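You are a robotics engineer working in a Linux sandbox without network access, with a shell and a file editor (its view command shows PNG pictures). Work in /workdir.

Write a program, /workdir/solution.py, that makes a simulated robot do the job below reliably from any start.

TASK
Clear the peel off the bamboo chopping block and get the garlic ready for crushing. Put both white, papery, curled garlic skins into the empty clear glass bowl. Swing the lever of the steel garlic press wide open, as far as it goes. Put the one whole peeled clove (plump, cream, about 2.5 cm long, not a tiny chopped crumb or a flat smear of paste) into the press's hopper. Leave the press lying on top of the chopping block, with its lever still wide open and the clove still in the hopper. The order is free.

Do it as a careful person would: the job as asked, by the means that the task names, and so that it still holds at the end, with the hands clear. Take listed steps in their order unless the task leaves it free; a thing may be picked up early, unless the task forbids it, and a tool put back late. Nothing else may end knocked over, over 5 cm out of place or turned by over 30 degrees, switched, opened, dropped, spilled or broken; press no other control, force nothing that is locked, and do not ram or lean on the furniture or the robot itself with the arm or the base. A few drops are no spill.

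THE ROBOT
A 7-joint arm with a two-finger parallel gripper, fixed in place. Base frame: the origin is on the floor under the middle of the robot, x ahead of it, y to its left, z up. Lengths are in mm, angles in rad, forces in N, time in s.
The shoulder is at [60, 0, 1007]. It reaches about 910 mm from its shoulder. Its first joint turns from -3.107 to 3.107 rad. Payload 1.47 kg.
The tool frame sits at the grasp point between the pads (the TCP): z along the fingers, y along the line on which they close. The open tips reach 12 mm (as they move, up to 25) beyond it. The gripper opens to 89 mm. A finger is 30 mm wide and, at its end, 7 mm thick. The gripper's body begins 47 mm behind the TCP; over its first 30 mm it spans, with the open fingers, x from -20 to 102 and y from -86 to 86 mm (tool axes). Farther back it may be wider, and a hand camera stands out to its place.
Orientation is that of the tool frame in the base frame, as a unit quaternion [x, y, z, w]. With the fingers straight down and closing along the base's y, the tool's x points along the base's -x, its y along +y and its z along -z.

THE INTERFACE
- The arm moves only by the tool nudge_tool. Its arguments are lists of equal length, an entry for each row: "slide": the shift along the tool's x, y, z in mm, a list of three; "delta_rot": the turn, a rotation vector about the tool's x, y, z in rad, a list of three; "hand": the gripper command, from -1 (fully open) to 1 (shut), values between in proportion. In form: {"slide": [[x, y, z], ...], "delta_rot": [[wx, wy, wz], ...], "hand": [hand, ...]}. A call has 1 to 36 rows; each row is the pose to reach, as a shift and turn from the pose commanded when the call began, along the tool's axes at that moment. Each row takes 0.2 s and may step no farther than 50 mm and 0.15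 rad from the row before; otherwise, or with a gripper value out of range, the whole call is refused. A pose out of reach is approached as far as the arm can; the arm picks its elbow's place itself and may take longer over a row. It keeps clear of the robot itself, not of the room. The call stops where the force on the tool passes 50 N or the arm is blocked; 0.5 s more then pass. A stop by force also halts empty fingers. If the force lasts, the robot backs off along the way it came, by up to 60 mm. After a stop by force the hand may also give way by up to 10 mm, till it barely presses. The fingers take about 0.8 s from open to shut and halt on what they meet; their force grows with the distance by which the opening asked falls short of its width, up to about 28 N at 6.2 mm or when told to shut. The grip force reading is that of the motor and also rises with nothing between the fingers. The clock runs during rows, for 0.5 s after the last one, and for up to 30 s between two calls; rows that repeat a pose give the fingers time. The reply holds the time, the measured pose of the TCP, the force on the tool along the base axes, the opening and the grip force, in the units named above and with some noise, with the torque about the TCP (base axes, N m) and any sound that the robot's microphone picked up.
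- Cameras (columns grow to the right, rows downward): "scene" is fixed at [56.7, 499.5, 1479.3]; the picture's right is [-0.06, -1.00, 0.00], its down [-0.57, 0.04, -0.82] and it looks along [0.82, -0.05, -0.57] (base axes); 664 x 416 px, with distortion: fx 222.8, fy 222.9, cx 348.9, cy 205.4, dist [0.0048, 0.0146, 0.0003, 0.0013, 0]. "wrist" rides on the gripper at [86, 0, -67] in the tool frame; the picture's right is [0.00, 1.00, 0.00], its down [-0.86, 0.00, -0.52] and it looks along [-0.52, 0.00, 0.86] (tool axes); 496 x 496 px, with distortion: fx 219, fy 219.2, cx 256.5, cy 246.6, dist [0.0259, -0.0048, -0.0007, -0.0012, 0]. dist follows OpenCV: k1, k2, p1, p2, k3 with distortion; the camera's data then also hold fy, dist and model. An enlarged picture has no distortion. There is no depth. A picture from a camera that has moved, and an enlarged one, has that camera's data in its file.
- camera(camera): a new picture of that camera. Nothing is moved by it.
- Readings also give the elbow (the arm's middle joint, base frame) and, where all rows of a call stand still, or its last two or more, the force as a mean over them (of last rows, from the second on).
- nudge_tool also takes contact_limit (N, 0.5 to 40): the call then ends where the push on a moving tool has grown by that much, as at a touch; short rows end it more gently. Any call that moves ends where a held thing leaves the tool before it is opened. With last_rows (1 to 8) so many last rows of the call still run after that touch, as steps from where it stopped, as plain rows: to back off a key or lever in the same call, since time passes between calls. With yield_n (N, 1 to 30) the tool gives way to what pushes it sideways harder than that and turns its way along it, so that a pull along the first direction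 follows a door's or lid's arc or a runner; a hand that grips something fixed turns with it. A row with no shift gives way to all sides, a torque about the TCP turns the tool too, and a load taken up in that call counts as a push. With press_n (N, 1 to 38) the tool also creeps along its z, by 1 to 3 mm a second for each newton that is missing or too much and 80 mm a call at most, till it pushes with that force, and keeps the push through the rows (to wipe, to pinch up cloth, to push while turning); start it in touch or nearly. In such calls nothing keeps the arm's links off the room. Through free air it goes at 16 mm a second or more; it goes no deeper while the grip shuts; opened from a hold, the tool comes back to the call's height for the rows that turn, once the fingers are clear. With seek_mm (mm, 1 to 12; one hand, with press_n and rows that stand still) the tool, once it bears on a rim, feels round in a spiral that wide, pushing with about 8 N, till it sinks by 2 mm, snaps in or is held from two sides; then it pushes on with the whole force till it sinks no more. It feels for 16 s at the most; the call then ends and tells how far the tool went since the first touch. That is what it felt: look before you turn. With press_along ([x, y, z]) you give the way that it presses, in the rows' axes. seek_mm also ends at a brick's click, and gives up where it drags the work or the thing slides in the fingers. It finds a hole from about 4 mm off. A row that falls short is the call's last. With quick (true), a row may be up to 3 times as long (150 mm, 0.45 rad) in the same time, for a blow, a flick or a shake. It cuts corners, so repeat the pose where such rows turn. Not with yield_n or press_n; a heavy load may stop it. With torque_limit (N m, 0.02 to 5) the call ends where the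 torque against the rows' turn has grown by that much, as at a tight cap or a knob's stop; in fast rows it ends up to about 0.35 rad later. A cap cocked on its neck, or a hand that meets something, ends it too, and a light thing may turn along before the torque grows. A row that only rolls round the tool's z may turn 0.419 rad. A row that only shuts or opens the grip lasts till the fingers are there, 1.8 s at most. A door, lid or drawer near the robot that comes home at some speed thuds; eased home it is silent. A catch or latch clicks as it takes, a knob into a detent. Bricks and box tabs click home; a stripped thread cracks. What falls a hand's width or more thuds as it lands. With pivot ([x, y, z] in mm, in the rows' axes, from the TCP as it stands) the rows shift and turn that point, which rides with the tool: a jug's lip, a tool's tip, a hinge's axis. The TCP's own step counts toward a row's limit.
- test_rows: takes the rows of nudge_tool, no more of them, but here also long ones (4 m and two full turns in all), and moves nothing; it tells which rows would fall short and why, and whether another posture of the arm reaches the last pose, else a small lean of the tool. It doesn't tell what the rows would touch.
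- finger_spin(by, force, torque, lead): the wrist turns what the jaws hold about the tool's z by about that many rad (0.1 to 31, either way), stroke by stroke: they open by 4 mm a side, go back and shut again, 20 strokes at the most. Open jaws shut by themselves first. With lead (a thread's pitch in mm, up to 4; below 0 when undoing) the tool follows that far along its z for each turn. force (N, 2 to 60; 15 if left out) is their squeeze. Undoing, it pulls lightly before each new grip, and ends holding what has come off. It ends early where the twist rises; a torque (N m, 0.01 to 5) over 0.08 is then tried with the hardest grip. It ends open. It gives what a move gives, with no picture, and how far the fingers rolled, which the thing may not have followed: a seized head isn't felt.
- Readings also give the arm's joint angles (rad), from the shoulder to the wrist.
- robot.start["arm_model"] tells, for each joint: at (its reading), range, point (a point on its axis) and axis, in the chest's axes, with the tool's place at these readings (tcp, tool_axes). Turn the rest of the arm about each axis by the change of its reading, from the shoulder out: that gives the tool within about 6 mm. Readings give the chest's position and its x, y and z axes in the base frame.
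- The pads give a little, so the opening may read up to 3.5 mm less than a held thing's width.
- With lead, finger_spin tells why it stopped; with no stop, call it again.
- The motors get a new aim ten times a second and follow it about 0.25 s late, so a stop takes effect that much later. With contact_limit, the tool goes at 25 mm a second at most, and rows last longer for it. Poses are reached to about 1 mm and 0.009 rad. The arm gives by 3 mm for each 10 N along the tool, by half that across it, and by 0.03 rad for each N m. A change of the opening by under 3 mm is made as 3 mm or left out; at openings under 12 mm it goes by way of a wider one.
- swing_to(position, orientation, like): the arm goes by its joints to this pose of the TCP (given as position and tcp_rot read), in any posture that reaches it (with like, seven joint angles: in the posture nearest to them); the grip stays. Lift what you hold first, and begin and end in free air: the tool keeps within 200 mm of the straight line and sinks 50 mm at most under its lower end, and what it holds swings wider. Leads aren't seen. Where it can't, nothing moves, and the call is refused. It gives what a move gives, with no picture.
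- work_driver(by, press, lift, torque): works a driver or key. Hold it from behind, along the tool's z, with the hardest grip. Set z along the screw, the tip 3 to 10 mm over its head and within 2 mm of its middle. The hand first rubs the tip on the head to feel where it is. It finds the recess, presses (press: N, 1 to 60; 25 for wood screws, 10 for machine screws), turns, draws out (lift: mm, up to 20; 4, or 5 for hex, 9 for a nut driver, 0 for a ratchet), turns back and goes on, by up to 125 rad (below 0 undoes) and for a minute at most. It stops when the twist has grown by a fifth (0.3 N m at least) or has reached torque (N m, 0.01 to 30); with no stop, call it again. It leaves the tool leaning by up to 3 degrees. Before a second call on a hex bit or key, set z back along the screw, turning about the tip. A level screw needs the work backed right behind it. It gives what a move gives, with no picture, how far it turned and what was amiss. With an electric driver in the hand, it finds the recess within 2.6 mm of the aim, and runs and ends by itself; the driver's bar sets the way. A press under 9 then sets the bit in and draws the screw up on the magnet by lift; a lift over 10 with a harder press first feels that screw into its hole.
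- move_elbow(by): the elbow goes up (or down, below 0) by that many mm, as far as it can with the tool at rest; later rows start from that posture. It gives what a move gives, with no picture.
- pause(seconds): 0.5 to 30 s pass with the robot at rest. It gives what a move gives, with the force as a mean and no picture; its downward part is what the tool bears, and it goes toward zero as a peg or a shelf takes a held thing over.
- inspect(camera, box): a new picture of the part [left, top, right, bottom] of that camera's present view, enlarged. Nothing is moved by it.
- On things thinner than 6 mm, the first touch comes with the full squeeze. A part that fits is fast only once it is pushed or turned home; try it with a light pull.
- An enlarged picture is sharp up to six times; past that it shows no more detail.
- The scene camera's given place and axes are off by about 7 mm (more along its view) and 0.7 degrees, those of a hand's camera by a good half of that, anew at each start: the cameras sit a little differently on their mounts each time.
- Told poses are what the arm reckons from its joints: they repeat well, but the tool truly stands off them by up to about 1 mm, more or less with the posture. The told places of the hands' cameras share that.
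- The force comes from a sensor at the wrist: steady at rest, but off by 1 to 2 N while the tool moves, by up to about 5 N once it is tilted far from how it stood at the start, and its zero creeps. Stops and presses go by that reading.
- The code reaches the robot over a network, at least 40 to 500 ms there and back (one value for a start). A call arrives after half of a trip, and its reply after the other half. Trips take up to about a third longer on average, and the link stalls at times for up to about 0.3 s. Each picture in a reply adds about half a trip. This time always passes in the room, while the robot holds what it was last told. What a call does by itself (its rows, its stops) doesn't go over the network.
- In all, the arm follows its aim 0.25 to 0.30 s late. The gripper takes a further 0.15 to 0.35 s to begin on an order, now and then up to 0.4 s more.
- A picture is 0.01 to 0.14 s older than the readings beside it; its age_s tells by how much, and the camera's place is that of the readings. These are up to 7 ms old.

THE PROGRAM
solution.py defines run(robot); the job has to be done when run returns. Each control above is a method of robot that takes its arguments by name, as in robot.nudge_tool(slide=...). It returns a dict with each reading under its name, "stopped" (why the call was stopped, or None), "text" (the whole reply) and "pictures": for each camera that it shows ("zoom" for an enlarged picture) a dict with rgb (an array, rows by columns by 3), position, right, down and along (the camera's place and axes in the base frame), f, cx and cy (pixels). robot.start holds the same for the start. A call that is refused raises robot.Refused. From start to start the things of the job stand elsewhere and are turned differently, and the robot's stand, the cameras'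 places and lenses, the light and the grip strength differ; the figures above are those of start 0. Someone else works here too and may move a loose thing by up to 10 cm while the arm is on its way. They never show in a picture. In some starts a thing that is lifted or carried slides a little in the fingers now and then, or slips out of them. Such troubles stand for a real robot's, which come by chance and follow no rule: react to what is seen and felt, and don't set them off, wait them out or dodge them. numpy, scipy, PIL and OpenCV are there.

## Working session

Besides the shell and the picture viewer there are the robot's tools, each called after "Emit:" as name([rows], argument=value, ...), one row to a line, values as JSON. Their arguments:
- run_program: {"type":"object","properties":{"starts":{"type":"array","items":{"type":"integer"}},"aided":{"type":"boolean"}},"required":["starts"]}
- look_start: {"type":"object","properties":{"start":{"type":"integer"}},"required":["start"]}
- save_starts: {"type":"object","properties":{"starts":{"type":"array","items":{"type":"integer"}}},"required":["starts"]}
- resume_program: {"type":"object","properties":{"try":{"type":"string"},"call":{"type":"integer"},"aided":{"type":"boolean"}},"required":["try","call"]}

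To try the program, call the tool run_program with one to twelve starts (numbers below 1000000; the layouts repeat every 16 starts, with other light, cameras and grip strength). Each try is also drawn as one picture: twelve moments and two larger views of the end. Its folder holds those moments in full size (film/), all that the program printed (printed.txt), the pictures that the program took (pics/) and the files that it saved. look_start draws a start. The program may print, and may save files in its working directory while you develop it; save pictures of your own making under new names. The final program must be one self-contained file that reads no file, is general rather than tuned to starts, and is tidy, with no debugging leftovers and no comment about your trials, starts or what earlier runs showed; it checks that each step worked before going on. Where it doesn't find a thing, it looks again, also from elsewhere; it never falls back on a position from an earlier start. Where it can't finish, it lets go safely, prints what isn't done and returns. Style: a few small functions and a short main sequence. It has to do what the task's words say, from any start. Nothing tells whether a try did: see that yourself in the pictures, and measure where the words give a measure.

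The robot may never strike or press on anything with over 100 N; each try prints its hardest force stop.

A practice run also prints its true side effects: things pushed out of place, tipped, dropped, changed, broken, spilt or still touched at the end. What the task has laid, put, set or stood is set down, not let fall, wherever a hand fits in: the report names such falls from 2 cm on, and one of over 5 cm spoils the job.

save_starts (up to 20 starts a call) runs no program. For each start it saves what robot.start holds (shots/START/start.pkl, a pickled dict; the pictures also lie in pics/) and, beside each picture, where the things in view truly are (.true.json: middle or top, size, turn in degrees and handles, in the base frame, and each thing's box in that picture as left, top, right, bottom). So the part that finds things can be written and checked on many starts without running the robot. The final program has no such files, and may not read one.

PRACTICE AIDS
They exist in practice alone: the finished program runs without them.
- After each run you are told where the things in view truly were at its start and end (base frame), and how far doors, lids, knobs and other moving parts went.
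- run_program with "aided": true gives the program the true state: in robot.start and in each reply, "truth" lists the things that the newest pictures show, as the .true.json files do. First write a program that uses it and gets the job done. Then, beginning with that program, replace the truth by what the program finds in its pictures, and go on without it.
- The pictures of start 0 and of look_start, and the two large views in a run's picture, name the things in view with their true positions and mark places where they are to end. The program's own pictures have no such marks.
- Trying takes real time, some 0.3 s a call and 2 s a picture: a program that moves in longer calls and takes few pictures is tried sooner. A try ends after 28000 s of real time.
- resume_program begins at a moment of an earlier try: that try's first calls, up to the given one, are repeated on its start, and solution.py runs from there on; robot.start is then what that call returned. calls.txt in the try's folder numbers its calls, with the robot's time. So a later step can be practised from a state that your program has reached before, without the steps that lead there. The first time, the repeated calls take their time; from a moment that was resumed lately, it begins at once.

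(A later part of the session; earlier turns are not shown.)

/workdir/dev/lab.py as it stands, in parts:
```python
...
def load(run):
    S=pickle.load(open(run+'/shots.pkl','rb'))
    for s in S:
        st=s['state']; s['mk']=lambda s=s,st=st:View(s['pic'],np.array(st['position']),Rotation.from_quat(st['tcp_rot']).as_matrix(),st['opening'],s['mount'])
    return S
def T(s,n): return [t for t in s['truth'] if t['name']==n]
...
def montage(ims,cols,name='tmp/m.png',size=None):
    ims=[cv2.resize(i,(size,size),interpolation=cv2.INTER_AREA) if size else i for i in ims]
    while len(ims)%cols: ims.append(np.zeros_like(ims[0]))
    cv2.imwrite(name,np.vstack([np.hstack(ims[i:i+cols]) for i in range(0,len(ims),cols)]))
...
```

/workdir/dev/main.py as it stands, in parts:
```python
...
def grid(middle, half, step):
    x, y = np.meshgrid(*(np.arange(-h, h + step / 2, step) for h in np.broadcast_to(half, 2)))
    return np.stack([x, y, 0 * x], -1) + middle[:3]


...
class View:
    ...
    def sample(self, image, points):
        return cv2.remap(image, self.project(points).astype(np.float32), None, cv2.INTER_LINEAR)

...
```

```bash
cd /workdir; sed -n 660,1000p dev/main.py
```

```text
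                    fresh.append(bit)
        self.bits = fresh + [bit for bit in self.bits if np.abs(bit.place[:2] - spot[:2]).max() > half - 28
                             and all(apart(bit.place, other.place) > 14 for other in fresh)]

    def look_for_bits(self, spot, half=140, offset=VIEWPOINTS[0]):
        self.note_bits(self.arm.look_down(self.on_ground(spot), half, offset), spot, half)

    def quarters(self):
        return list(placed(np.r_[BLOCK_HALF / 2, 0] * [(-1, -1, 0), (1, -1, 0), (1, 1, 0), (-1, 1, 0)], self.block))

    def note_mishap(self):
        """Remembers where the hand is, if it is down where something may have been lost."""
        spot = self.arm.pose[:3]
        if spot[2] < self.block[2] + 100:
            self.mishaps = [spot] + [other for other in self.mishaps if apart(other, spot) > 60]

    def known(self, kind, on_block=True):
        """The bits of a kind, the likeliest first."""
        return sorted((b for b in self.bits if b.kind == kind and b.on_block == on_block), key=lambda b: b.misfit)

    def search(self, kind):
        """Bits of a kind; with none known on the block, it looks where things went wrong and all over the block."""
        for offset in VIEWPOINTS:
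            for spot in self.mishaps[:4] + self.quarters():
                if not self.known(kind):
                    self.look_for_bits(spot, offset=offset)
            found = self.known(kind) or self.known(kind, on_block=False)
            if found:
                return found
        raise Missing(f"no {kind} was found")

    def same_bit(self, bit, within):
        near = [other for other in self.bits if other.kind == bit.kind and apart(other.place, bit.place) < within]
        expect(near, f"the {bit.kind} is no longer where it was")
        return min(near, key=lambda other: apart(other.place, bit.place))

    def obstacles(self, bit):
        edge = placed(BLOCK[0][:, 0, :3], self.block)
        return np.concatenate(self.solids() + [edge] + [bit_outline(other) for other in self.bits
                                                        if other is not bit and other.score > 4])


# ---------------------------------------------------------------- picking up bits

def hand_clearance(pose, opening, points):
    """How far the points stay outside the hand."""
    ahead, across, down = ((points - pose[:3]) @ tool_axes(pose)).T
    gaps = [np.abs(across) - opening / 2 - np.interp(-down, [0, 46, 60, 70], [7, 19, 38, 70]),
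            ahead - np.interp(-down, [60, 70], [15, 102]), -ahead - np.interp(-down, [60, 90], [15, 55])]
    return np.min(np.max(gaps, 0)[down < -2], initial=99)


def best_grip(kitchen, bit, yaw):
    """A grip clear of the bit's neighbours; if it can be, across its middle, near the yaw and not yet tried."""
    points, grips = kitchen.obstacles(bit), []
    for twist in np.arange(-np.pi, np.pi, np.pi / 18):
        opening, turned = PINCH_OPEN + 15 * np.sin(twist) ** 2, kitchen.arm.easy_yaw(bit.place, bit.place[3] + twist)
        for along in (0, -4, 4, -8, 8):
            pose = pose_at(bit.place[:3] + along * heading(turned), turned)
            clearance = hand_clearance(pose, opening, points)
            repeats = sum(apart(pose, g.pose) < 3 and abs(wrap(pose[3] - g.pose[3], np.pi)) < 0.1 for g in kitchen.grips)
            cost = (12 * abs(wrap(twist, np.pi)) + 0.4 * abs(along) + abs(pose[3] - yaw) + 2 * repeats
                    - min(clearance, 5) - 3 * min(clearance, 0))
            grips.append(SimpleNamespace(pose=pose, along=along, opening=opening, clearance=clearance, cost=cost))
    return min(grips, key=lambda grip: grip.cost)


def straddle(kitchen, bit, yaw):
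    """Sets the finger tips on the ground on both sides of a bit."""
    arm = kitchen.arm
    kitchen.look_for_bits(bit.place, 90)
    bit = kitchen.same_bit(bit, 70)
    grip = best_grip(kitchen, bit, yaw)
    arm.travel(raised(grip.pose, 45), grip.opening)
    kitchen.note_bits(arm.view(bit.place, 60), bit.place, 55)
    bit = kitchen.same_bit(bit, 6)
    grip = best_grip(kitchen, bit, grip.pose[3])
    expect(grip.clearance > -4, f"there is no room for the fingers around the {bit.kind}")
    kitchen.grips.append(grip)
    arm.jaws = grip.opening
    arm.follow([raised(grip.pose, 45), raised(grip.pose, 30)], step=15)
    expect(arm.lower(grip.pose[:3], 12) < 5, f"the fingers landed on something beside the {bit.kind}")
    kitchen.bits = [other for other in kitchen.bits if other is not bit]


def rake_closer(kitchen):
    """Draws the straddled bit in with the outer finger, to where the hand can take it upright."""
    arm, points = kitchen.arm, kitchen.obstacles(None)
    inward = arm.bearing(arm.pose) + np.pi
    inward += wrap(arm.pose[3] + np.pi / 2 - inward, np.pi)
    ends = [pose_at(arm.pose[:3] + 55 * heading(inward + side), arm.pose[3]) for side in (0, -0.3, 0.3, -0.6, 0.6)]
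    room = [min(hand_clearance(end, arm.jaws, points), kitchen.inside_block(end[:3]) - 15, 5) for end in ends]
    arm.follow([ends[np.argmax(room)]], step=4, contact_limit=10)
    arm.shift(3 * heading(inward + np.pi))
    kitchen.look_for_bits(arm.pose, 90)


def pick_up(kitchen, bit, yaw, lift, force):
    """Tells whether the bit is in the fingers; one too far out for a level grip is only drawn closer."""
    straddle(kitchen, bit, yaw)
    if abs(kitchen.arm.axes[2, 1]) > 0.03 and bit.on_block:
        rake_closer(kitchen)
    else:
        kitchen.arm.pinch(lift, force)
    return kitchen.arm.holding


# ---------------------------------------------------------------- the skins

def lay_in_bowl(kitchen):
    arm = kitchen.arm
    for _ in range(4):
        height, yaw = max(kitchen.bowl[2] + BOWL_HEIGHT + 10, kitchen.block[2] + 30), arm.easy_yaw(kitchen.bowl)
        spot = kitchen.bowl[:3] + BOWL_FLOOR * UP + (13 if kitchen.skins_in_bowl else -13) * heading(yaw)
        arm.carry(np.r_[arm.pose[:2], height], step=10)
        arm.carry(np.r_[spot[:2], height], yaw, step=25)
        if not kitchen.still_there(BOWL, kitchen.bowl, BOWL_HEIGHT * UP):
            kitchen.track_bowl()
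        elif arm.lower(spot, 25) < 22:
            arm.shift(UP)
            return arm.release()
    raise Setback("the skin did not get down to the bowl's floor")


def clear_skins(kitchen):
    """Takes one more step with the skins; tells whether both were in the bowl already."""
    arm = kitchen.arm
    kitchen.count_skins_in_bowl()
    skins = kitchen.known("skin") if kitchen.skins_in_bowl == 2 else kitchen.search("skin")
    if not skins:
        return True
    skin = min(skins[:2], key=lambda bit: best_grip(kitchen, bit, arm.easy_yaw(bit.place)).cost)
    if pick_up(kitchen, skin, arm.easy_yaw(skin.place), lift=-2, force=8):
        lay_in_bowl(kitchen)
    return False


# ---------------------------------------------------------------- the press

def lever_grip(places, angle):
    """The finger tips and the way of the fingers that hold the lever at an angle."""
    ahead = heading(places[..., 3])
    tips = placed(HINGE, places) + LEVER_GRIP * (np.cos(angle + 0.035) * ahead + np.sin(angle + 0.035) * UP)
    return tips, np.sin(angle - LEVER_SLANT) * ahead - np.cos(angle - LEVER_SLANT) * UP


def margins(kitchen, places, clove):
    """By how much each need of the work on the press is met at these places."""
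    arm = kitchen.arm
    hinge, end, overhang, behind, beyond = (placed([s, 0, 0], places) for s in (0, PRESS_LENGTH, -140, -200, 300))
    crosswise = np.abs(wrap(places[..., 3] - arm.bearing(places) - np.pi / 2, np.pi))
    return np.array([kitchen.inside_block(hinge) - 40, kitchen.inside_block(end) - 40,
                     off_line(clove.place, hinge, end) - 55, off_line(clove.place, hinge, overhang) - 110,
                     off_line(kitchen.bowl, behind, beyond) - BOWL_RADIUS - 40, 150 * (np.pi / 4 - crosswise),
                     arm.spare_reach(*lever_grip(places, 0)) - 8, arm.spare_reach(*lever_grip(places, WIDE_OPEN)) - 8])


def best_place(kitchen, clove):
    spots = placed(grid(np.zeros(3), BLOCK_HALF - 35, 10).reshape(-1, 3), kitchen.block)
    places = np.concatenate([np.c_[spots, np.full(len(spots), turn)] for turn in np.arange(0, 2 * np.pi, 0.087)])
    end = placed([PRESS_LENGTH, 0, 0], places)
    scraps = [off_line(bit.place, places, end) - bit.size[0] / 2 - 22 for bit in kitchen.bits if bit.score > 3]
    crowding = np.exp(-margins(kitchen, places, clove) / 12).sum(0) + np.exp(-np.min(scraps, 0) / 12)
    return places[crowding.argmin()]


def move_press(kitchen, goal):
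    """Carries the press by its hopper; an open one is held from the side away from its lever."""
    arm, press = kitchen.arm, kitchen.press
    turn, model = wrap(goal[3] - press[3]), OPEN_PRESS if kitchen.lever else SHUT_PRESS
    halfway = (press + goal) / 2
    yaw = arm.easy_yaw(halfway, press[3] + np.pi + turn / 2, 2 * np.pi if kitchen.lever else np.pi) - turn / 2
    arm.travel(pose_at(placed(PRESS_GRIP, press) + 70 * UP, yaw), 50)
    expect(kitchen.still_there(model, press, HOPPER), "the press is no longer where it was")
    grip, target = placed(PRESS_GRIP, press), placed(PRESS_GRIP, goal)
    arm.follow([pose_at(grip + 45 * UP, yaw)], step=15)
    expect(arm.follow([pose_at(grip, yaw)], step=10, contact_limit=5), "the fingers landed on the press")
    arm.set_jaws(0)
    expect(30 < arm.state["opening"] < 38, "the hopper is not between the fingers")
    height = max(kitchen.bowl[2] + BOWL_HEIGHT + 12, goal[2] + 25) + PRESS_GRIP[2]
    arm.carry(np.r_[grip[:2], height], step=15)
    arm.carry(np.r_[target[:2], height], yaw + turn, turn=0.08)
    arm.lower(target, 10, touch=4)
    kitchen.press = goal
    arm.release()


def swing_lever(kitchen):
    arm, press = kitchen.arm, kitchen.press
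    yaw = arm.easy_yaw(press, press[3])
    arc = [pose_at(lever_grip(press, angle)[0], yaw, angle - LEVER_SLANT)
           for angle in np.linspace(kitchen.lever, WIDE_OPEN + 0.017, 29)]
    arm.travel(arc[0] - np.r_[75 * tool_axes(arc[0])[:, 2], 0, 0, 0], 45)
    expect(kitchen.lever or kitchen.still_there(SHUT_PRESS, press, (LEVER_GRIP, 0, 40)), "the press is no longer where it was")
    if arm.follow(arc[:1], step=8, contact_limit=5):
        arm.set_jaws(0)
        if 15 < arm.state["opening"] < 25:
            arm.follow(arc[1:])
    arm.set_jaws(45)
    arm.shift(-75 * arm.axes[:, 2])


def load_clove(kitchen, clove):
    """Brings the clove in from the handle's side, away from the raised lever, and lets it go on the hopper's rim."""
    arm = kitchen.arm
    if not pick_up(kitchen, clove, arm.easy_yaw(kitchen.press, kitchen.press[3] + np.pi), lift=2, force=6):
        return
    height = kitchen.block[2] + HOPPER[2] + 10
    arm.carry(np.r_[arm.pose[:2], height], step=10)
    along, across, _ = relative(arm.pose[:3], kitchen.press)
    arm.carry(placed([max(along, 45), across, HOPPER[2] + 10], kitchen.press), step=15)
    for _ in range(3):
        yaw = arm.easy_yaw(kitchen.press, kitchen.press[3] + np.pi)
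        arm.carry(placed([45, np.copysign(50, across), HOPPER[2] + 10], kitchen.press), yaw, step=15)
        press = kitchen.press
        if kitchen.still_there(OPEN_PRESS, press, HOPPER):
            rim = HOPPER - (kitchen.grips[-1].along, 0, 0)
            arm.carry(placed(rim + (8, 0, 10), press), step=10, contact_limit=4)
            arm.carry(placed(rim + 8 * UP, press), step=10, contact_limit=4)
            arm.lower(placed(rim, press), 6)
            arm.shift(1.5 * UP)
            arm.release()
            kitchen.note_mishap()
            return arm.shift(15 * heading(press[3]) + 40 * UP, step=15)
        kitchen.find_press()
        arm.travel(pose_at(placed([45, np.copysign(50, across), HOPPER[2] + 10], kitchen.press), yaw))
    raise Setback("the press does not stay in sight")


def press_on_block(kitchen):
    ends = [[-5, 0, 0], [PRESS_LENGTH, 0, 0]]
    return kitchen.press is not None and kitchen.inside_block(placed(ends, kitchen.press)).min() > 10


def lever_open(kitchen):
    return kitchen.lever is not None and kitchen.lever > WIDE_OPEN - 0.1


def ready_press(kitchen):
    """Takes one more step with the press; tells whether it lay open and loaded on the block already."""
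    kitchen.find_press()
    if press_on_block(kitchen) and lever_open(kitchen) and kitchen.loaded:
        return True
    clove = kitchen.search("clove")[0]
    goal = best_place(kitchen, clove)
    wanted, met = (margins(kitchen, place, clove).min() for place in (goal, kitchen.press))
    if not press_on_block(kitchen):
        move_press(kitchen, goal)
    elif lever_open(kitchen) and best_grip(kitchen, clove, kitchen.press[3] + np.pi).clearance > 0:
        load_clove(kitchen, clove)
    elif lever_open(kitchen) or met < min(wanted, 0) - 15:
        move_press(kitchen, goal)
    else:
        swing_lever(kitchen)
    return False


# ---------------------------------------------------------------- the job

def achieve(kitchen, step, tries):
    for _ in range(tries):
        try:
            if step(kitchen):
                return
        except (Setback, kitchen.arm.robot.Refused) as setback:
            print(f"Setback: {setback}.")
            kitchen.note_mishap()
            kitchen.arm.let_go()
            if isinstance(setback, Missing):
                return


def report(kitchen):
    goals = {"both skins in the bowl": kitchen.skins_in_bowl == 2, "the press on the block": press_on_block(kitchen),
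             "the lever wide open": lever_open(kitchen), "the clove in the hopper": kitchen.loaded}
    missing = [goal for goal, met in goals.items() if not met]
    print("Not done: " + ", ".join(missing) + "." if missing else "Done: " + ", ".join(goals) + ".")


def run(robot):
    arm = Arm(robot)
    try:
        kitchen = Kitchen(arm)
        for spot in kitchen.quarters():
            kitchen.look_for_bits(spot)
    except (Setback, robot.Refused) as setback:
        print(f"Nothing is done: {setback}.")
        return arm.let_go()
    achieve(kitchen, clear_skins, 12)
    achieve(kitchen, ready_press, 12)
    report(kitchen)
```

```bash
cd /workdir; cat dev/lab.py; cat dev/debug.py; cat dev/inject.py; cat dev/brief.sh; cat dev/ed.py; cat build.sh
```

```text
import sys,glob,pickle
exec(open('/workdir/dev/main.py').read())
np.set_printoptions(precision=2,suppress=True,linewidth=190)
def load(run):
    S=pickle.load(open(run+'/shots.pkl','rb'))
    for s in S:
        st=s['state']; s['mk']=lambda s=s,st=st:View(s['pic'],np.array(st['position']),Rotation.from_quat(st['tcp_rot']).as_matrix(),st['opening'],s['mount'])
    return S
def T(s,n): return [t for t in s['truth'] if t['name']==n]
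def true_press(s):
    l,t=T(s,'garlic press lever'),T(s,'garlic press')
    if l and t: return np.r_[l[0]['pivot'][:2],l[0]['pivot'][2]-36,np.radians(t[0]['yaw'])],l[0]['now']
    return None,None
def bgr(v,k=1): return cv2.resize(v.rgb[...,::-1],None,fx=k,fy=k,interpolation=cv2.INTER_CUBIC).copy()
def draw(im,v,strokes,place,col=(0,0,255),k=1):
    for a,b in ((v.project(placed(strokes,place))+0.5)*k-0.5)[strokes[:,0,3]>0]: cv2.line(im,tuple((a*16).astype(int)),tuple((b*16).astype(int)),col,1,cv2.LINE_AA,4)
def montage(ims,cols,name='tmp/m.png',size=None):
    ims=[cv2.resize(i,(size,size),interpolation=cv2.INTER_AREA) if size else i for i in ims]
    while len(ims)%cols: ims.append(np.zeros_like(ims[0]))
    cv2.imwrite(name,np.vstack([np.hstack(ims[i:i+cols]) for i in range(0,len(ims),cols)]))
def heat(x,top): return cv2.applyColorMap(np.clip(x/top*255,0,255).astype(np.uint8),cv2.COLORMAP_TURBO)


# ======== development wrapper (not part of the final program) ========
import pickle, sys, traceback, contextlib, time
SHOTS=[]; LAST={}
_run=run
class Spy:
    def __init__(s,r): s.r=r; s.start=r.start; s.Refused=r.Refused; s.truth=r.start.get('truth',[]); s.t=0; s.n=0; s.low=(9999,0); s.q=np.zeros(7); s.sw=[]
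    def __getattr__(s,n):
        def call(**k):
            t0=s.t
            try: r=getattr(s.r,n)(**k)
            except s.Refused as e: print('      REFUSED',n,str(e)[:150]); raise
            if n in('camera','inspect'):
                s.pic=list(r['pictures'].values())[0]; s.truth=r.get('truth',[])
                for nm in ('glass scraps bowl','garlic press','peeled garlic clove','garlic skin'):
                    c=sorted(tuple(t['centre']) for t in s.truth if t['name']==nm)
                    for p in c:
                        if nm in LAST and min(np.linalg.norm(np.subtract(p,q)) for q in LAST[nm])>5: print(f'      ~{nm} now {p}',[(t['yaw'],t['tilt']) for t in s.truth if t['name']==nm and tuple(t['centre'])==p])
                    if c: LAST[nm]=(c+LAST.get(nm,[]))[:2] if nm=='garlic skin' and len(c)<2 else c
            else:
                s.t=r.get('time_s',s.t)
                if r['stopped'] and 'as much as' not in r['stopped']: print('      STOP',r['stopped'][11:60],np.round(r['position']),r['opening'],r['gripper_force'])
            s.n+=1
            if 'elbow' in r: s.low=min(s.low,(r['elbow'][2],r['elbow'][0])); s.q=np.maximum(s.q,np.abs(r['joint angles']))
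            if n=='swing_to': s.sw.append(r['time_s']-t0)
            return r
        return call
def _wrap(owner,name,after):
    f=getattr(owner,name) if owner else globals()[name]
    def g(*a,**k):
        r=f(*a,**k)
        try: after(r,*a,**k)
        except Exception: traceback.print_exc(file=sys.stdout)
        return r
    setattr(owner,name,g) if owner else globals().__setitem__(name,g)
def _enter(name):
    f=globals()[name]
    def g(*a,**k):
        print(f'[{SPY.t:.0f}s #{getattr(SPY,"n",0)}] {name}',*[np.round(x,2) for x in a[1:2] if isinstance(x,np.ndarray)]); return f(*a,**k)
    globals()[name]=g
def _T(n): return [t for t in SPY.truth if t['name']==n]
def _view(v,arm,point=None,half=None):
    if half==180: SPY.nf=len(FITS)
    names=[f.name for f in traceback.extract_stack()[:-2] if f.name not in('g','look_down','look_for_bits')]
    SHOTS.append(dict(tag=names[-1],stack=names[-3:],pic=SPY.pic,truth=SPY.truth,point=point,half=half,mount=arm.mount,t=SPY.t,kitchen={k:x for k,x in getattr(KIT,'__dict__',{}).items() if k in('block','counter','wood','bowl','press','lever')},state={k:x for k,x in arm.state.items() if k not in('truth','pictures')}))
def _perr(p):
    l,t=_T('garlic press lever'),_T('garlic press')
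    if not(l and t): return ''
    tp=np.r_[l[0]['pivot'][:2],p[2],np.radians(t[0]['yaw'])]
    return f"err {relative(placed(HOPPER,p),tp)[:2].__sub__([25,0]).round(1)} {np.degrees(wrap(p[3]-tp[3])):.1f}deg true lever {l[0]['now']} tilt {t[0]['tilt']}"
def _berr(p): return ' '.join(str((p[:2]-t['centre'][:2]).round(1)) for t in _T('glass scraps bowl'))
def _settle(r,views,model,place): FITS.append(r)
FITS=[]; KIT=None
def _block(r,k):
    global KIT; KIT=k
    print('block',k.block.round(2),'score',round(FITS[-1].score,2),'mount',k.arm.mount.round(3),[t['top'] for s in SHOTS for t in s['truth'] if t['name']=='chopping block top'][:1])
def _note(r,k,view,spot,half):
    for b in k.bits:
        if b.kind!='scrap' and not hasattr(b,'told'):
            b.told=1; ts=[t for t in SPY.truth if 'centre' in t and 'garlic' in t['name'] and 'press' not in t['name']]
            t=min(ts,key=lambda t:apart(b.place,np.array(t['centre']))) if ts else None
            print('   bit',b.kind,b.place[:3].round(),b.looks.round(2),f'sc {b.score:.1f} mf {b.misfit:.1f}',*([t['name'][-5:],(b.place[:2]-t['centre'][:2]).round(1),round(np.degrees(wrap(b.place[3]-np.radians(t.get('yaw',0)),np.pi)))] if t else []))
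_wrap(Arm,'view',_view); _wrap(None,'settle',_settle); _wrap(Kitchen,'find_block',_block); _wrap(Kitchen,'note_bits',_note)
_wrap(Kitchen,'find_bowl',lambda r,k:print('   bowl',k.bowl[:3].round(),round(FITS[-1].score,2),_berr(k.bowl)))
_wrap(Kitchen,'count_skins_in_bowl',lambda r,k:print('   in bowl',k.skins_in_bowl,'true',sum(apart(np.array(t['centre']),k.bowl)<60 for t in _T('garlic skin'))))
_wrap(Kitchen,'read_press',lambda r,k,v,f:print('   press',k.press.round(2),round(f.score,2),round(max([x.score for x in FITS[SPY.nf:] if x.model is not f.model or apart(x.place,f.place)>10]+[0]),2),'lever',round(np.degrees(k.lever)),'loaded',k.loaded,_perr(k.press)))
_wrap(Kitchen,'still_there',lambda r,k,m,p,*a:print('   there?',r,round(FITS[-1].score,2),(FITS[-1].place-p).round(2),_berr(FITS[-1].place) if m is BOWL else _perr(FITS[-1].place)))
_wrap(Arm,'lower',lambda r,a,*x,**k:print('   lower',round(r,1),a.pose[:3].round(1),'lean',round(np.degrees(np.hypot(*a.pose[4:])),1),'q7',a.state['joint angles'][6],'open',a.state['opening'],a.state['gripper_force']))
_wrap(Arm,'pinch',lambda r,a,*l:print('   pinch',round(a.jaws,1),a.state['opening'],a.state['gripper_force'],'z',a.pose[2].round(1)))
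_wrap(Arm,'follow',lambda r,a,poses,**k:r or a.state['stopped'] or print('      SHORT',(a.pose-a.in_reach(poses[-1])).round(2),a.pose.round(2),np.round(a.state['joint angles'],2)))
for n in('straddle','rake_closer','lay_in_bowl','move_press','swing_lever','load_clove'): _enter(n)
def run(robot):
    global SPY; SPY=Spy(robot)
    if 'wrist' not in robot.start.get('pictures',{}): SPY.start=dict(robot.start if 'position' in robot.start else robot.pause(seconds=0.5),pictures=robot.camera(camera='wrist')['pictures'],arm_model={'point':[[60.,0,0]]})
    np.set_printoptions(suppress=True,linewidth=200)
    with open('log.txt','w') as f, contextlib.redirect_stdout(f):
        try: _run(SPY)
        except Exception: traceback.print_exc(file=f)
        print(f'end {SPY.t:.0f}s, {len(SHOTS)} pictures, elbow {SPY.low} q {SPY.q.round(1)} swings {len(SPY.sw)} {np.sum(SPY.sw):.0f}s')
    pickle.dump(SHOTS,open('shots.pkl','wb'))
    print(''.join(dict.fromkeys(l for l in open('log.txt') if l.startswith(('Setback','Done','Not','end','Trace')))))

# ======== fault injection for practice (not part of the final program) ========
# FAULTS: {layout key: {(function, nth carry in it, nth time): fraction of the way at which the jaws open}}
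_carry=Arm.carry; COUNT={}
def carry(arm,tips,yaw=None,**how):
    fr=[f for f in traceback.extract_stack() if f.name in('lay_in_bowl','move_press','load_clove')][-1]
    if COUNT.get('fr')!=(fr.name,ENTERED[0]): COUNT['fr']=(fr.name,ENTERED[0]); COUNT['k']=0; COUNT[fr.name]=COUNT.get(fr.name,0)+1
    COUNT['k']+=1
    rule=FAULTS.get((fr.name,COUNT[fr.name],COUNT['k']))
    if rule is not None:
        a=arm.pose; b=np.r_[tips,a[3] if yaw is None else yaw]
        f=rule(a[:3],b[:3]) if callable(rule) else rule
        _carry(arm,a[:3]+f*(b[:3]-a[:3]),a[3]+f*(b[3]-a[3]),**how)
        j=arm.jaws; arm.set_jaws(arm.state['opening']+14); arm.set_jaws(arm.jaws)
        print('   INJECTED drop at',arm.pose[:4].round(1),'inside block',KIT.inside_block(arm.pose[:3]).round())
        raise Setback('injected')
    return _carry(arm,tips,yaw,**how)
Arm.carry=carry; ENTERED=[0]
def _count(name):
    f=globals()[name]
    def g(*a,**k): ENTERED[0]+=1; return f(*a,**k)
    globals()[name]=g
for n in('lay_in_bowl','move_press','load_clove'): _count(n)
def at_edge(d):
    def rule(a,b):
        f=np.linspace(0,1,200); x=KIT.inside_block(a+f[:,None]*(b-a))
        return f[np.argmin(np.abs(x-d))]
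    return rule
#!/bin/sh
# brief.sh NNN : only the unusual lines of the logs
for r in /workdir/runs/$1*; do echo "== ${r##*/}"; grep -E "STOP|SHORT|REFUSED|Setback|Trace|Error|Not done|there\? False|rake_|~glass|in bowl (0 true [12]|1 true [02]|2 true [01])|^end" $r/log.txt | cut -c1-${2:-190} | head -${3:-14}; done
def edit(*pairs,f='/workdir/dev/main.py'):
    s=open(f).read()
    for a,b in zip(pairs[::2],pairs[1::2]):
        assert s.count(a)==1,(s.count(a),a)
        s=s.replace(a,b)
    open(f,'w').write(s)
def between(a,b,new,f='/workdir/dev/main.py'):
    s=open(f).read(); assert s.count(a)==1,(s.count(a),a); i=s.index(a); j=s.index(b,i+len(a)) if b else len(s)
    open(f,'w').write(s[:i]+new+s[j:])
#!/bin/sh
cd /workdir; cat dev/main.py dev/debug.py $1 > solution.py; python3 -c "exec(open('solution.py').read())"
```

```bash
cd /workdir; cat runs/025_start1006/log.txt | cut -c1-200 | sed -n 1,110p; cat tmp/feat.py
```

```text
block [518.   125.5  923.02   0.  ] score 0.48 mount [ 3.335 -1.838  1.933 -0.    -0.002 -0.006] [[518.0, 124.0, 923.0]]
   bit clove [518. 125. 923.] [27.33 19.61  0.19 -0.05  0.03] sc 9.0 mf 0.6 clove [1.1 0.9] -5
   bit skin [473. -37. 923.] [31.7  20.2   0.32 -0.25 -0.14] sc 6.5 mf 2.5  skin [-0.7  0.4] -18
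   bit clove [519. 125. 923.] [27.15 18.86  0.05 -0.04  0.04] sc 14.4 mf 0.9 clove [1.7 1.3] 2
   bit skin [625. 154. 923.] [32.84 15.55  0.22 -0.21 -0.1 ] sc 12.1 mf 1.1  skin [1.5 2.9] -3
   bit clove [519. 126. 923.] [27.15 19.54  0.21 -0.06  0.03] sc 11.2 mf 0.6 clove [1.8 2.1] -3
   bit clove [517. 126. 923.] [27.1  20.46  0.18 -0.05  0.03] sc 10.2 mf 1.0 clove [0.3 2.3] -1
   bowl [ 578. -188.  880.] 0.85 [0.5 0. ]
   in bowl 0 true 0
[40s #28] straddle
   bit skin [625. 152. 923.] [33.24 15.18  0.24 -0.2  -0.1 ] sc 15.7 mf 2.0  skin [1.7 1.5] -6
   bit skin [625. 152. 923.] [38.58 15.15 -0.1  -0.17 -0.08] sc 17.0 mf 8.7  skin [2.1 1. ] -6
   lower -0.0 [624.7 152.2 923. ] lean 0.2 q7 0.354 open 32.8 0.0
   pinch 10.5 15.1 15.4 z 923.5
[65s #45] lay_in_bowl
      ~garlic skin now (588.0, -192.0, 963.0) [(-12.0, 4)]
   there? True 0.7 [-1.5 -1.   0.  -0.1] [-1. -1.]
   lower 1.1 [ 589.4 -192.6  886.1] lean 0.3 q7 -0.07 open 14.8 14.3
      ~garlic skin now (586.0, -193.0, 893.0) [(-11.0, 0)]
   bowl [ 577. -188.  880.] 0.85 [0.2 0. ]
   in bowl 1 true 1
[83s #57] straddle
   bit skin [474. -37. 923.] [31.13 19.6   0.29 -0.24 -0.14] sc 9.2 mf 1.9  skin [-0.4  0.2] -15
   bit skin [476. -37. 923.] [30.13 19.81  0.1  -0.23 -0.13] sc 11.1 mf 0.9  skin [2.1 0.2] -11
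   lower 0.1 [476.7 -36.5 923.1] lean 0.3 q7 -0.475 open 33.2 0.0
   pinch 16.7 20.1 11.5 z 923.6
[103s #72] lay_in_bowl
      ~garlic skin now (563.0, -184.0, 960.0) [(172.0, 4)]
   there? True 0.7 [-0.5  -1.25  0.   -0.17] [-0.2 -1.2]
   lower 1.8 [ 564.5 -183.4  886.8] lean 0.4 q7 -0.038 open 19.6 10.4
      ~garlic skin now (561.0, -183.0, 891.0) [(172.0, 0)]
      ~garlic skin now (591.0, -194.0, 893.0) [(-17.0, 25)]
   bowl [ 577. -188.  880.] 0.85 [0.2 0. ]
   in bowl 2 true 2
   press [ 441.37 -434.32  880.02    0.84] 0.58 0.39 lever 0 loaded False err [0.8 0.2] 0.0deg true lever -0.0 tilt 0
[126s #87] move_press [507.59 285.47 923.02   5.31]
   there? True 0.57 [-1.    0.75  0.   -0.01] err [0.6 1.3] -0.4deg true lever -0.0 tilt 0
      STOP row 5: the held thing left the tool; the commande [ 462. -412.  972.] 0.0 20.2
Setback: what was carried slipped out.
   press [ 441.07 -433.66  880.02    0.83] 0.57 0.38 lever 0 loaded False err [ 1.7 -0.2] -0.6deg true lever -0.0 tilt 0
[148s #99] move_press [507.59 285.47 923.02   5.31]
   there? True 0.57 [-1.5  -0.25  0.   -0.01] err [0.5 0.6] -1.1deg true lever -0.0 tilt 0
   lower -0.6 [524.9 260.2 928.4] lean 0.3 q7 1.611 open 34.0 28.3
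      ~garlic press now (557.0, 213.0, 944.0) [(-56.0, 0)]
   press [507.35 286.31 923.02   5.32] 0.63 0.53 lever 0 loaded False err [-0.6 -0.1] 0.7deg true lever -0.0 tilt 0
[181s #114] swing_lever
   there? True 0.54 [-2.   0.5  0.  -0. ] err [-2.1 -1.5] 0.6deg true lever -0.0 tilt 0
   press [506.78 286.67 923.02   5.33] 0.69 0.39 lever 138 loaded False err [-1.2 -0.1] 1.2deg true lever 140.0 tilt 0
[212s #127] load_clove
[212s #127] straddle
   bit clove [518. 126. 923.] [25.82 18.49  0.18 -0.05  0.03] sc 13.9 mf 0.0 clove [0.9 1.5] 0
      ~garlic press now (514.0, 157.0, 944.0) [(-90.0, 0)]
      ~peeled garlic clove now (422.0, 88.0, 930.0) [(-116.0, 0)]
Setback: the clove is no longer where it was.
      ~peeled garlic clove now (391.0, 76.0, 930.0) [(116.0, 8)]
   press [513.44 247.83 923.02   4.72] 0.7 0.45 lever 142 loaded False err [-2.8 -0.5] 0.2deg true lever 140.0 tilt 0
      REFUSED swing_to it found no way there; nothing moved
   bit skin [ 344. -371.  880.] [39.61 24.    0.04 -0.2  -0.1 ] sc 19.2 mf 8.6  skin [-216.6 -187.8] -82
   bit clove [383.  58. 923.] [24.8  16.41  0.07 -0.1   0.  ] sc 7.3 mf 9.3 paste [11.3 -4.8] -23
[312s #204] load_clove
[312s #204] straddle
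Setback: the clove is no longer where it was.
   press [513.15 247.58 923.02   4.72] 0.7 0.45 lever 142 loaded False err [-2.6 -0.7] 0.2deg true lever 140.0 tilt 0
   bit clove [399.  10. 923.] [32.68 18.75  0.06 -0.04  0.04] sc 6.0 mf 5.1 arlic [ 20.7 -33.2] -5
[347s #233] load_clove
[347s #233] straddle
   bit clove [391.  80. 923.] [30.88 22.15  0.17 -0.07  0.02] sc 11.9 mf 6.1 clove [-0.2  3.8] -29
Setback: the clove is no longer where it was.
   press [513.11 247.83 923.02   4.72] 0.7 0.45 lever 140 loaded False err [-2.8 -0.8] 0.2deg true lever 140.0 tilt 0
[354s #241] load_clove
[354s #241] straddle
Setback: the clove is no longer where it was.
   press [513.08 247.83 923.02   4.72] 0.7 0.45 lever 140 loaded False err [-2.8 -0.8] 0.2deg true lever 140.0 tilt 0
      REFUSED swing_to it found no way there; nothing moved
   bit clove [391.  75. 923.] [23.05 17.44  0.07 -0.05  0.04] sc 10.3 mf 1.1 clove [ 0.1 -0.6] 1
[446s #311] move_press [487.7  245.42 923.02   5.22]
   there? True 0.72 [-1.25 -2.75  0.    0.01] err [-0.1 -1.8] 1.0deg true lever 140.0 tilt 0
   lower 0.8 [502.6 218.3 929.8] lean 0.1 q7 1.531 open 34.0 27.8
      ~garlic press now (531.0, 166.0, 944.0) [(-61.0, 0)]
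   press [487.5  244.23 923.02   5.23] 0.68 0.39 lever 138 loaded False err [-1.8 -0.4] 0.7deg true lever 140.0 tilt 0
[471s #327] move_press [487.7  245.42 923.02   5.22]
   there? True 0.71 [-0.75 -1.25  0.    0.01] err [-1.1 -1.4] 1.3deg true lever 140.0 tilt 0
   lower -0.7 [503.2 217.9 928.3] lean 0.3 q7 1.515 open 34.0 27.8
   press [487.25 244.48 923.02   5.24] 0.67 0.38 lever 138 loaded False err [-2.1 -0.3] 1.1deg true lever 140.0 tilt 0
[497s #343] move_press [487.7  245.42 923.02   5.22]
   there? True 0.69 [ 0.25 -2.25  0.    0.01] err [-0.1 -1.1] 1.4deg true lever 140.0 tilt 0
   lower 0.6 [503.1 218.5 929.6] lean 0.1 q7 1.518 open 34.0 27.6
   press [487.5  245.23 923.02   5.24] 0.68 0.39 lever 138 loaded False err [-1.8 -0.2] 1.1deg true lever 140.0 tilt 0
[523s #359] move_press [487.7  245.42 923.02   5.22]
   there? True 0.7 [-0.25 -2.5   0.    0.01] err [ 0.3 -1.5] 1.6deg true lever 140.0 tilt 0
   lower 1.0 [502.4 217.7 930. ] lean 0.3 q7 1.525 open 34.0 27.7
   press [486.25 245.23 923.02   5.24] 0.68 0.4 lever 138 loaded False err [-1.9 -0.5] 1.1deg true lever 140.0 tilt 0
[549s #375] move_press [487.7  245.42 923.02   5.22]
   there? True 0.71 [-1.25 -1.5   0.    0.01] err [-1.2 -2. ] 1.7deg true lever 140.0 tilt 0
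   lower 0.1 [503.1 218.2 929.1] lean 0.1 q7 1.524 open 34.0 27.8
Not done: the clove in the hopper.
end 570s, 104 pictures, elbow (1101.0, 336.0) q [1.4 1.2 0.6 2.5 1.3 2.3 2.2] swings 88 272s
exec(open('/workdir/dev/lab.py').read())
from multiprocessing import Pool
import os
def job(r):
    S=load(r); out=[]; first=[s['mk']() for s in S[:4]]
    mount=S[4]['mount']
    for v in first: v.remount(mount); v.hide_hand()
    for n,s in enumerate(S):
        if s['tag'] not in('run','scan_block','straddle','search','rake_closer'): continue
        v=s['mk'](); k=s['kitchen']; half=55 if s['half']==60 else s['half']
        ts=[t for t in s['truth'] if 'centre' in t and 'garlic' in t['name'] and 'press' not in t['name']]
        for level in(k['counter'],k['block'][2]):
            for b in find_bits(v,np.r_[s['point'][:2],level],half,k['wood']):
                on=np.min(BLOCK_HALF-np.abs(relative(b.place[:3],k['block'])[:2]))>0
                if on!=(level==k['block'][2]) or np.abs(b.place[:2]-s['point'][:2]).max()>half-20: continue
                t=min(ts,key=lambda t:apart(b.place,np.array(t['centre']))) if ts else None
                lab=t['name'] if t and apart(b.place,np.array(t['centre']))<12 else ('?' if not s['truth'] else 'none')
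                out.append(dict(run=r,n=n,half=s['half'],lab=lab,on=on,x=[0],**b.__dict__))
    return out
if __name__=='__main__':
    cv2.setNumThreads(1)
    R=sorted(r for r in glob.glob('runs/0*') if r[5:8]>=(sys.argv[1] if sys.argv[1:] else '018') and os.path.exists(r+'/shots.pkl'))
    with Pool(2) as p: O=sum(p.map(job,R),[])
    pickle.dump(O,open('tmp/feat.pkl','wb'))
```

```bash
cd /workdir; cat > tmp/a.py <<'E'
exec(open('dev/lab.py').read())
S=load('runs/025_start1006')
for i,s in enumerate(S): print(i,s['tag'],s['stack'],s['half'],round(s['t']),None if s['point'] is None else np.round(s['point'][:3]),[t['centre'] for t in T(s,'peeled garlic clove')])
E
python3 tmp/a.py | cut -c1-200
```

```text
0 survey ['run', '__init__', 'survey'] None 4 None [[517.0, 124.0, 930.0]]
1 survey ['run', '__init__', 'survey'] None 8 None [[517.0, 124.0, 930.0]]
2 survey ['run', '__init__', 'survey'] None 11 None [[517.0, 124.0, 930.0]]
3 survey ['run', '__init__', 'survey'] None 17 None [[517.0, 124.0, 930.0]]
4 run ['<module>', 'run', 'run'] 140 22 [431.  13. 923.] [[517.0, 124.0, 930.0]]
5 run ['<module>', 'run', 'run'] 140 25 [606.  13. 923.] [[517.0, 124.0, 930.0]]
6 run ['<module>', 'run', 'run'] 140 30 [605. 238. 923.] [[517.0, 124.0, 930.0]]
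7 run ['<module>', 'run', 'run'] 140 32 [430. 238. 923.] [[517.0, 124.0, 930.0]]
8 find_bowl ['clear_skins', 'count_skins_in_bowl', 'find_bowl'] 130 40 [ 578. -187.  945.] [[517.0, 124.0, 930.0]]
9 count_skins_in_bowl ['achieve', 'clear_skins', 'count_skins_in_bowl'] 70 40 [ 578. -188.  885.] [[517.0, 124.0, 930.0]]
10 straddle ['clear_skins', 'pick_up', 'straddle'] 90 44 [625. 154. 923.] [[517.0, 124.0, 930.0]]
11 straddle ['clear_skins', 'pick_up', 'straddle'] 60 48 [625. 152. 923.] [[517.0, 124.0, 930.0]]
12 still_there ['clear_skins', 'lay_in_bowl', 'still_there'] 110 70 [ 578. -188.  945.] [[517.0, 124.0, 930.0]]
13 find_bowl ['clear_skins', 'count_skins_in_bowl', 'find_bowl'] 130 83 [ 578. -188.  945.] [[517.0, 124.0, 930.0]]
14 count_skins_in_bowl ['achieve', 'clear_skins', 'count_skins_in_bowl'] 70 83 [ 577. -188.  885.] [[517.0, 124.0, 930.0]]
15 straddle ['clear_skins', 'pick_up', 'straddle'] 90 86 [473. -37. 923.] [[517.0, 124.0, 930.0]]
16 straddle ['clear_skins', 'pick_up', 'straddle'] 60 90 [474. -37. 923.] [[517.0, 124.0, 930.0]]
17 still_there ['clear_skins', 'lay_in_bowl', 'still_there'] 110 106 [ 577. -188.  945.] [[517.0, 124.0, 930.0]]
18 find_bowl ['clear_skins', 'count_skins_in_bowl', 'find_bowl'] 130 119 [ 577. -188.  945.] [[517.0, 124.0, 930.0]]
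19 count_skins_in_bowl ['achieve', 'clear_skins', 'count_skins_in_bowl'] 70 119 [ 577. -188.  885.] [[517.0, 124.0, 930.0]]
20 find_press ['achieve', 'ready_press', 'find_press'] 180 126 [ 475. -398.  910.] [[517.0, 124.0, 930.0]]
21 still_there ['ready_press', 'move_press', 'still_there'] 110 134 [ 458. -416.  909.] [[517.0, 124.0, 930.0]]
22 find_press ['achieve', 'ready_press', 'find_press'] 180 148 [ 475. -397.  910.] [[517.0, 124.0, 930.0]]
23 still_there ['ready_press', 'move_press', 'still_there'] 110 156 [ 458. -415.  909.] [[517.0, 124.0, 930.0]]
24 find_press ['achieve', 'ready_press', 'find_press'] 180 181 [536. 244. 953.] [[517.0, 124.0, 930.0]]
25 still_there ['ready_press', 'swing_lever', 'still_there'] 110 190 [578. 183. 963.] [[517.0, 124.0, 930.0]]
26 find_press ['achieve', 'ready_press', 'find_press'] 180 212 [536. 245. 953.] [[517.0, 124.0, 930.0]]
27 read_press ['ready_press', 'find_press', 'read_press'] 60 212 [521. 266. 952.] [[517.0, 124.0, 930.0]]
28 straddle ['load_clove', 'pick_up', 'straddle'] 90 218 [517. 126. 923.] [[517.0, 124.0, 930.0]]
29 straddle ['load_clove', 'pick_up', 'straddle'] 60 222 [518. 126. 923.] [[422.0, 88.0, 930.0]]
30 find_press ['achieve', 'ready_press', 'find_press'] 180 229 [536. 246. 953.] [[391.0, 76.0, 930.0]]
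31 find_press ['achieve', 'ready_press', 'find_press'] 180 235 [513. 198. 953.] [[391.0, 76.0, 930.0]]
32 read_press ['ready_press', 'find_press', 'read_press'] 60 235 [514. 223. 952.] [[391.0, 76.0, 930.0]]
33 search ['achieve', 'ready_press', 'search'] 140 241 [518. 125. 923.] [[391.0, 76.0, 930.0]]
34 search ['achieve', 'ready_press', 'search'] 140 246 [ 463. -412.  880.] [[391.0, 76.0, 930.0]]
35 search ['achieve', 'ready_press', 'search'] 140 249 [431.  13. 923.] [[391.0, 76.0, 930.0]]
36 search ['achieve', 'ready_press', 'search'] 140 252 [606.  13. 923.] [[391.0, 76.0, 930.0]]
37 search ['achieve', 'ready_press', 'search'] 140 257 [605. 238. 923.] [[391.0, 76.0, 930.0]]
38 search ['achieve', 'ready_press', 'search'] 140 260 [430. 238. 923.] [[391.0, 76.0, 930.0]]
39 search ['achieve', 'ready_press', 'search'] 140 262 [518. 125. 923.] [[391.0, 76.0, 930.0]]
40 search ['achieve', 'ready_press', 'search'] 140 267 [ 463. -412.  880.] [[391.0, 76.0, 930.0]]
41 search ['achieve', 'ready_press', 'search'] 140 271 [431.  13. 923.] [[391.0, 76.0, 930.0]]
42 search ['achieve', 'ready_press', 'search'] 140 274 [606.  13. 923.] [[391.0, 76.0, 930.0]]
43 search ['achieve', 'ready_press', 'search'] 140 277 [605. 238. 923.] [[391.0, 76.0, 930.0]]
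44 search ['achieve', 'ready_press', 'search'] 140 280 [430. 238. 923.] [[391.0, 76.0, 930.0]]
45 search ['achieve', 'ready_press', 'search'] 140 283 [518. 125. 923.] [[391.0, 76.0, 930.0]]
46 search ['achieve', 'ready_press', 'search'] 140 289 [ 463. -412.  880.] [[391.0, 76.0, 930.0]]
47 search ['achieve', 'ready_press', 'search'] 140 292 [431.  13. 923.] [[391.0, 76.0, 930.0]]
48 search ['achieve', 'ready_press', 'search'] 140 296 [606.  13. 923.] [[391.0, 76.0, 930.0]]
49 search ['achieve', 'ready_press', 'search'] 140 300 [605. 238. 923.] [[391.0, 76.0, 930.0]]
50 search ['achieve', 'ready_press', 'search'] 140 302 [430. 238. 923.] [[391.0, 76.0, 930.0]]
51 search ['achieve', 'ready_press', 'search'] 140 305 [518. 125. 923.] [[391.0, 76.0, 930.0]]
52 search ['achieve', 'ready_press', 'search'] 140 309 [ 463. -412.  880.] [[391.0, 76.0, 930.0]]
53 search ['achieve', 'ready_press', 'search'] 140 312 [431.  13. 923.] [[391.0, 76.0, 930.0]]
54 straddle ['load_clove', 'pick_up', 'straddle'] 90 316 [383.  58. 923.] [[391.0, 76.0, 930.0]]
55 find_press ['achieve', 'ready_press', 'find_press'] 180 320 [514. 198. 953.] [[391.0, 76.0, 930.0]]
56 read_press ['ready_press', 'find_press', 'read_press'] 60 320 [513. 223. 952.] [[391.0, 76.0, 930.0]]
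57 search ['achieve', 'ready_press', 'search'] 140 326 [518. 125. 923.] [[391.0, 76.0, 930.0]]
58 search ['achieve', 'ready_press', 'search'] 140 330 [ 463. -412.  880.] [[391.0, 76.0, 930.0]]
59 search ['achieve', 'ready_press', 'search'] 140 334 [431.  13. 923.] [[391.0, 76.0, 930.0]]
60 search ['achieve', 'ready_press', 'search'] 140 337 [606.  13. 923.] [[391.0, 76.0, 930.0]]
61 search ['achieve', 'ready_press', 'search'] 140 341 [605. 238. 923.] [[391.0, 76.0, 930.0]]
62 search ['achieve', 'ready_press', 'search'] 140 344 [430. 238. 923.] [[391.0, 76.0, 930.0]]
63 search ['achieve', 'ready_press', 'search'] 140 347 [518. 125. 923.] [[391.0, 76.0, 930.0]]
64 straddle ['load_clove', 'pick_up', 'straddle'] 90 350 [399.  10. 923.] [[391.0, 76.0, 930.0]]
65 find_press ['achieve', 'ready_press', 'find_press'] 180 354 [513. 198. 953.] [[391.0, 76.0, 930.0]]
66 read_press ['ready_press', 'find_press', 'read_press'] 60 354 [513. 223. 952.] [[391.0, 76.0, 930.0]]
67 straddle ['load_clove', 'pick_up', 'straddle'] 90 360 [391.  80. 923.] [[391.0, 76.0, 930.0]]
68 find_press ['achieve', 'ready_press', 'find_press'] 180 365 [513. 198. 953.] [[391.0, 76.0, 930.0]]
69 read_press ['ready_press', 'find_press', 'read_press'] 60 365 [513. 223. 952.] [[391.0, 76.0, 930.0]]
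70 search ['achieve', 'ready_press', 'search'] 140 371 [518. 125. 923.] [[391.0, 76.0, 930.0]]
71 search ['achieve', 'ready_press', 'search'] 140 375 [ 463. -412.  880.] [[391.0, 76.0, 930.0]]
72 search ['achieve', 'ready_press', 'search'] 140 379 [431.  13. 923.] [[391.0, 76.0, 930.0]]
73 search ['achieve', 'ready_press', 'search'] 140 382 [606.  13. 923.] [[391.0, 76.0, 930.0]]
74 search ['achieve', 'ready_press', 'search'] 140 386 [605. 238. 923.] [[391.0, 76.0, 930.0]]
75 search ['achieve', 'ready_press', 'search'] 140 389 [430. 238. 923.] [[391.0, 76.0, 930.0]]
76 search ['achieve', 'ready_press', 'search'] 140 392 [518. 125. 923.] [[391.0, 76.0, 930.0]]
77 search ['achieve', 'ready_press', 'search'] 140 396 [ 463. -412.  880.] [[391.0, 76.0, 930.0]]
78 search ['achieve', 'ready_press', 'search'] 140 400 [431.  13. 923.] [[391.0, 76.0, 930.0]]
79 search ['achieve', 'ready_press', 'search'] 140 404 [606.  13. 923.] [[391.0, 76.0, 930.0]]
80 search ['achieve', 'ready_press', 'search'] 140 408 [605. 238. 923.] [[391.0, 76.0, 930.0]]
81 search ['achieve', 'ready_press', 'search'] 140 411 [430. 238. 923.] [[391.0, 76.0, 930.0]]
82 search ['achieve', 'ready_press', 'search'] 140 415 [518. 125. 923.] [[391.0, 76.0, 930.0]]
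83 search ['achieve', 'ready_press', 'search'] 140 419 [ 463. -412.  880.] [[391.0, 76.0, 930.0]]
84 search ['achieve', 'ready_press', 'search'] 140 423 [431.  13. 923.] [[391.0, 76.0, 930.0]]
85 search ['achieve', 'ready_press', 'search'] 140 428 [606.  13. 923.] [[391.0, 76.0, 930.0]]
86 search ['achieve', 'ready_press', 'search'] 140 432 [605. 238. 923.] [[391.0, 76.0, 930.0]]
87 search ['achieve', 'ready_press', 'search'] 140 435 [430. 238. 923.] [[391.0, 76.0, 930.0]]
88 search ['achieve', 'ready_press', 'search'] 140 438 [518. 125. 923.] [[391.0, 76.0, 930.0]]
89 search ['achieve', 'ready_press', 'search'] 140 442 [ 463. -412.  880.] [[391.0, 76.0, 930.0]]
90 search ['achieve', 'ready_press', 'search'] 140 446 [431.  13. 923.] [[391.0, 76.0, 930.0]]
91 still_there ['ready_press', 'move_press', 'still_there'] 110 451 [513. 223. 952.] [[391.0, 76.0, 930.0]]
92 find_press ['achieve', 'ready_press', 'find_press'] 180 471 [512. 202. 953.] [[391.0, 76.0, 930.0]]
93 read_press ['ready_press', 'find_press', 'read_press'] 60 471 [500. 223. 952.] [[391.0, 76.0, 930.0]]
94 still_there ['ready_press', 'move_press', 'still_there'] 110 479 [500. 223. 952.] [[391.0, 76.0, 930.0]]
95 find_press ['achieve', 'ready_press', 'find_press'] 180 497 [512. 202. 953.] [[391.0, 76.0, 930.0]]
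96 read_press ['ready_press', 'find_press', 'read_press'] 60 497 [500. 223. 952.] [[391.0, 76.0, 930.0]]
97 still_there ['ready_press', 'move_press', 'still_there'] 110 505 [500. 223. 952.] [[391.0, 76.0, 930.0]]
98 find_press ['achieve', 'ready_press', 'find_press'] 180 523 [512. 202. 953.] [[391.0, 76.0, 930.0]]
99 read_press ['ready_press', 'find_press', 'read_press'] 60 523 [500. 224. 952.] [[391.0, 76.0, 930.0]]
100 still_there ['ready_press', 'move_press', 'still_there'] 110 531 [500. 224. 952.] [[391.0, 76.0, 930.0]]
101 find_press ['achieve', 'ready_press', 'find_press'] 180 549 [512. 202. 953.] [[391.0, 76.0, 930.0]]
102 read_press ['ready_press', 'find_press', 'read_press'] 60 549 [499. 224. 952.] [[391.0, 76.0, 930.0]]
103 still_there ['ready_press', 'move_press', 'still_there'] 110 557 [499. 224. 952.] [[391.0, 76.0, 930.0]]
```

```bash
cd /workdir; cat > tmp/a.py <<'E'
exec(open('dev/lab.py').read())
S=load('runs/025_start1006')
ims=[]
for i in (35,54,64,67,34,47):
    s=S[i]; v=s['mk'](); 
    c=np.r_[391,76,930] if i!=34 else np.r_[344,-371,887]
    pts=grid(c,55,0.25); im=v.sample(v.rgb,pts)[::-1,:,::-1].copy(); cv2.putText(im,str(i),(5,20),0,0.7,(0,0,255),2); ims.append(im)
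montage(ims,3)
print([ (t['name'],t.get('centre')) for t in S[34]['truth']])
E
python3 tmp/a.py | cut -c1-2000
```

```text
[('garlic skin', [561.0, -183.0, 891.0]), ('glass scraps bowl', [577.0, -188.0, 913.0]), ('garlic skin', [591.0, -194.0, 893.0]), ('garlic press lever', [514.0, 309.0, 1012.0]), ('peeled garlic clove', [391.0, 76.0, 930.0]), ('garlic press hopper', None), ('garlic press', [514.0, 157.0, 944.0]), ('chopping block top', None), ('kitchen paper sheet', [490.0, -530.0, 880.0])]
```

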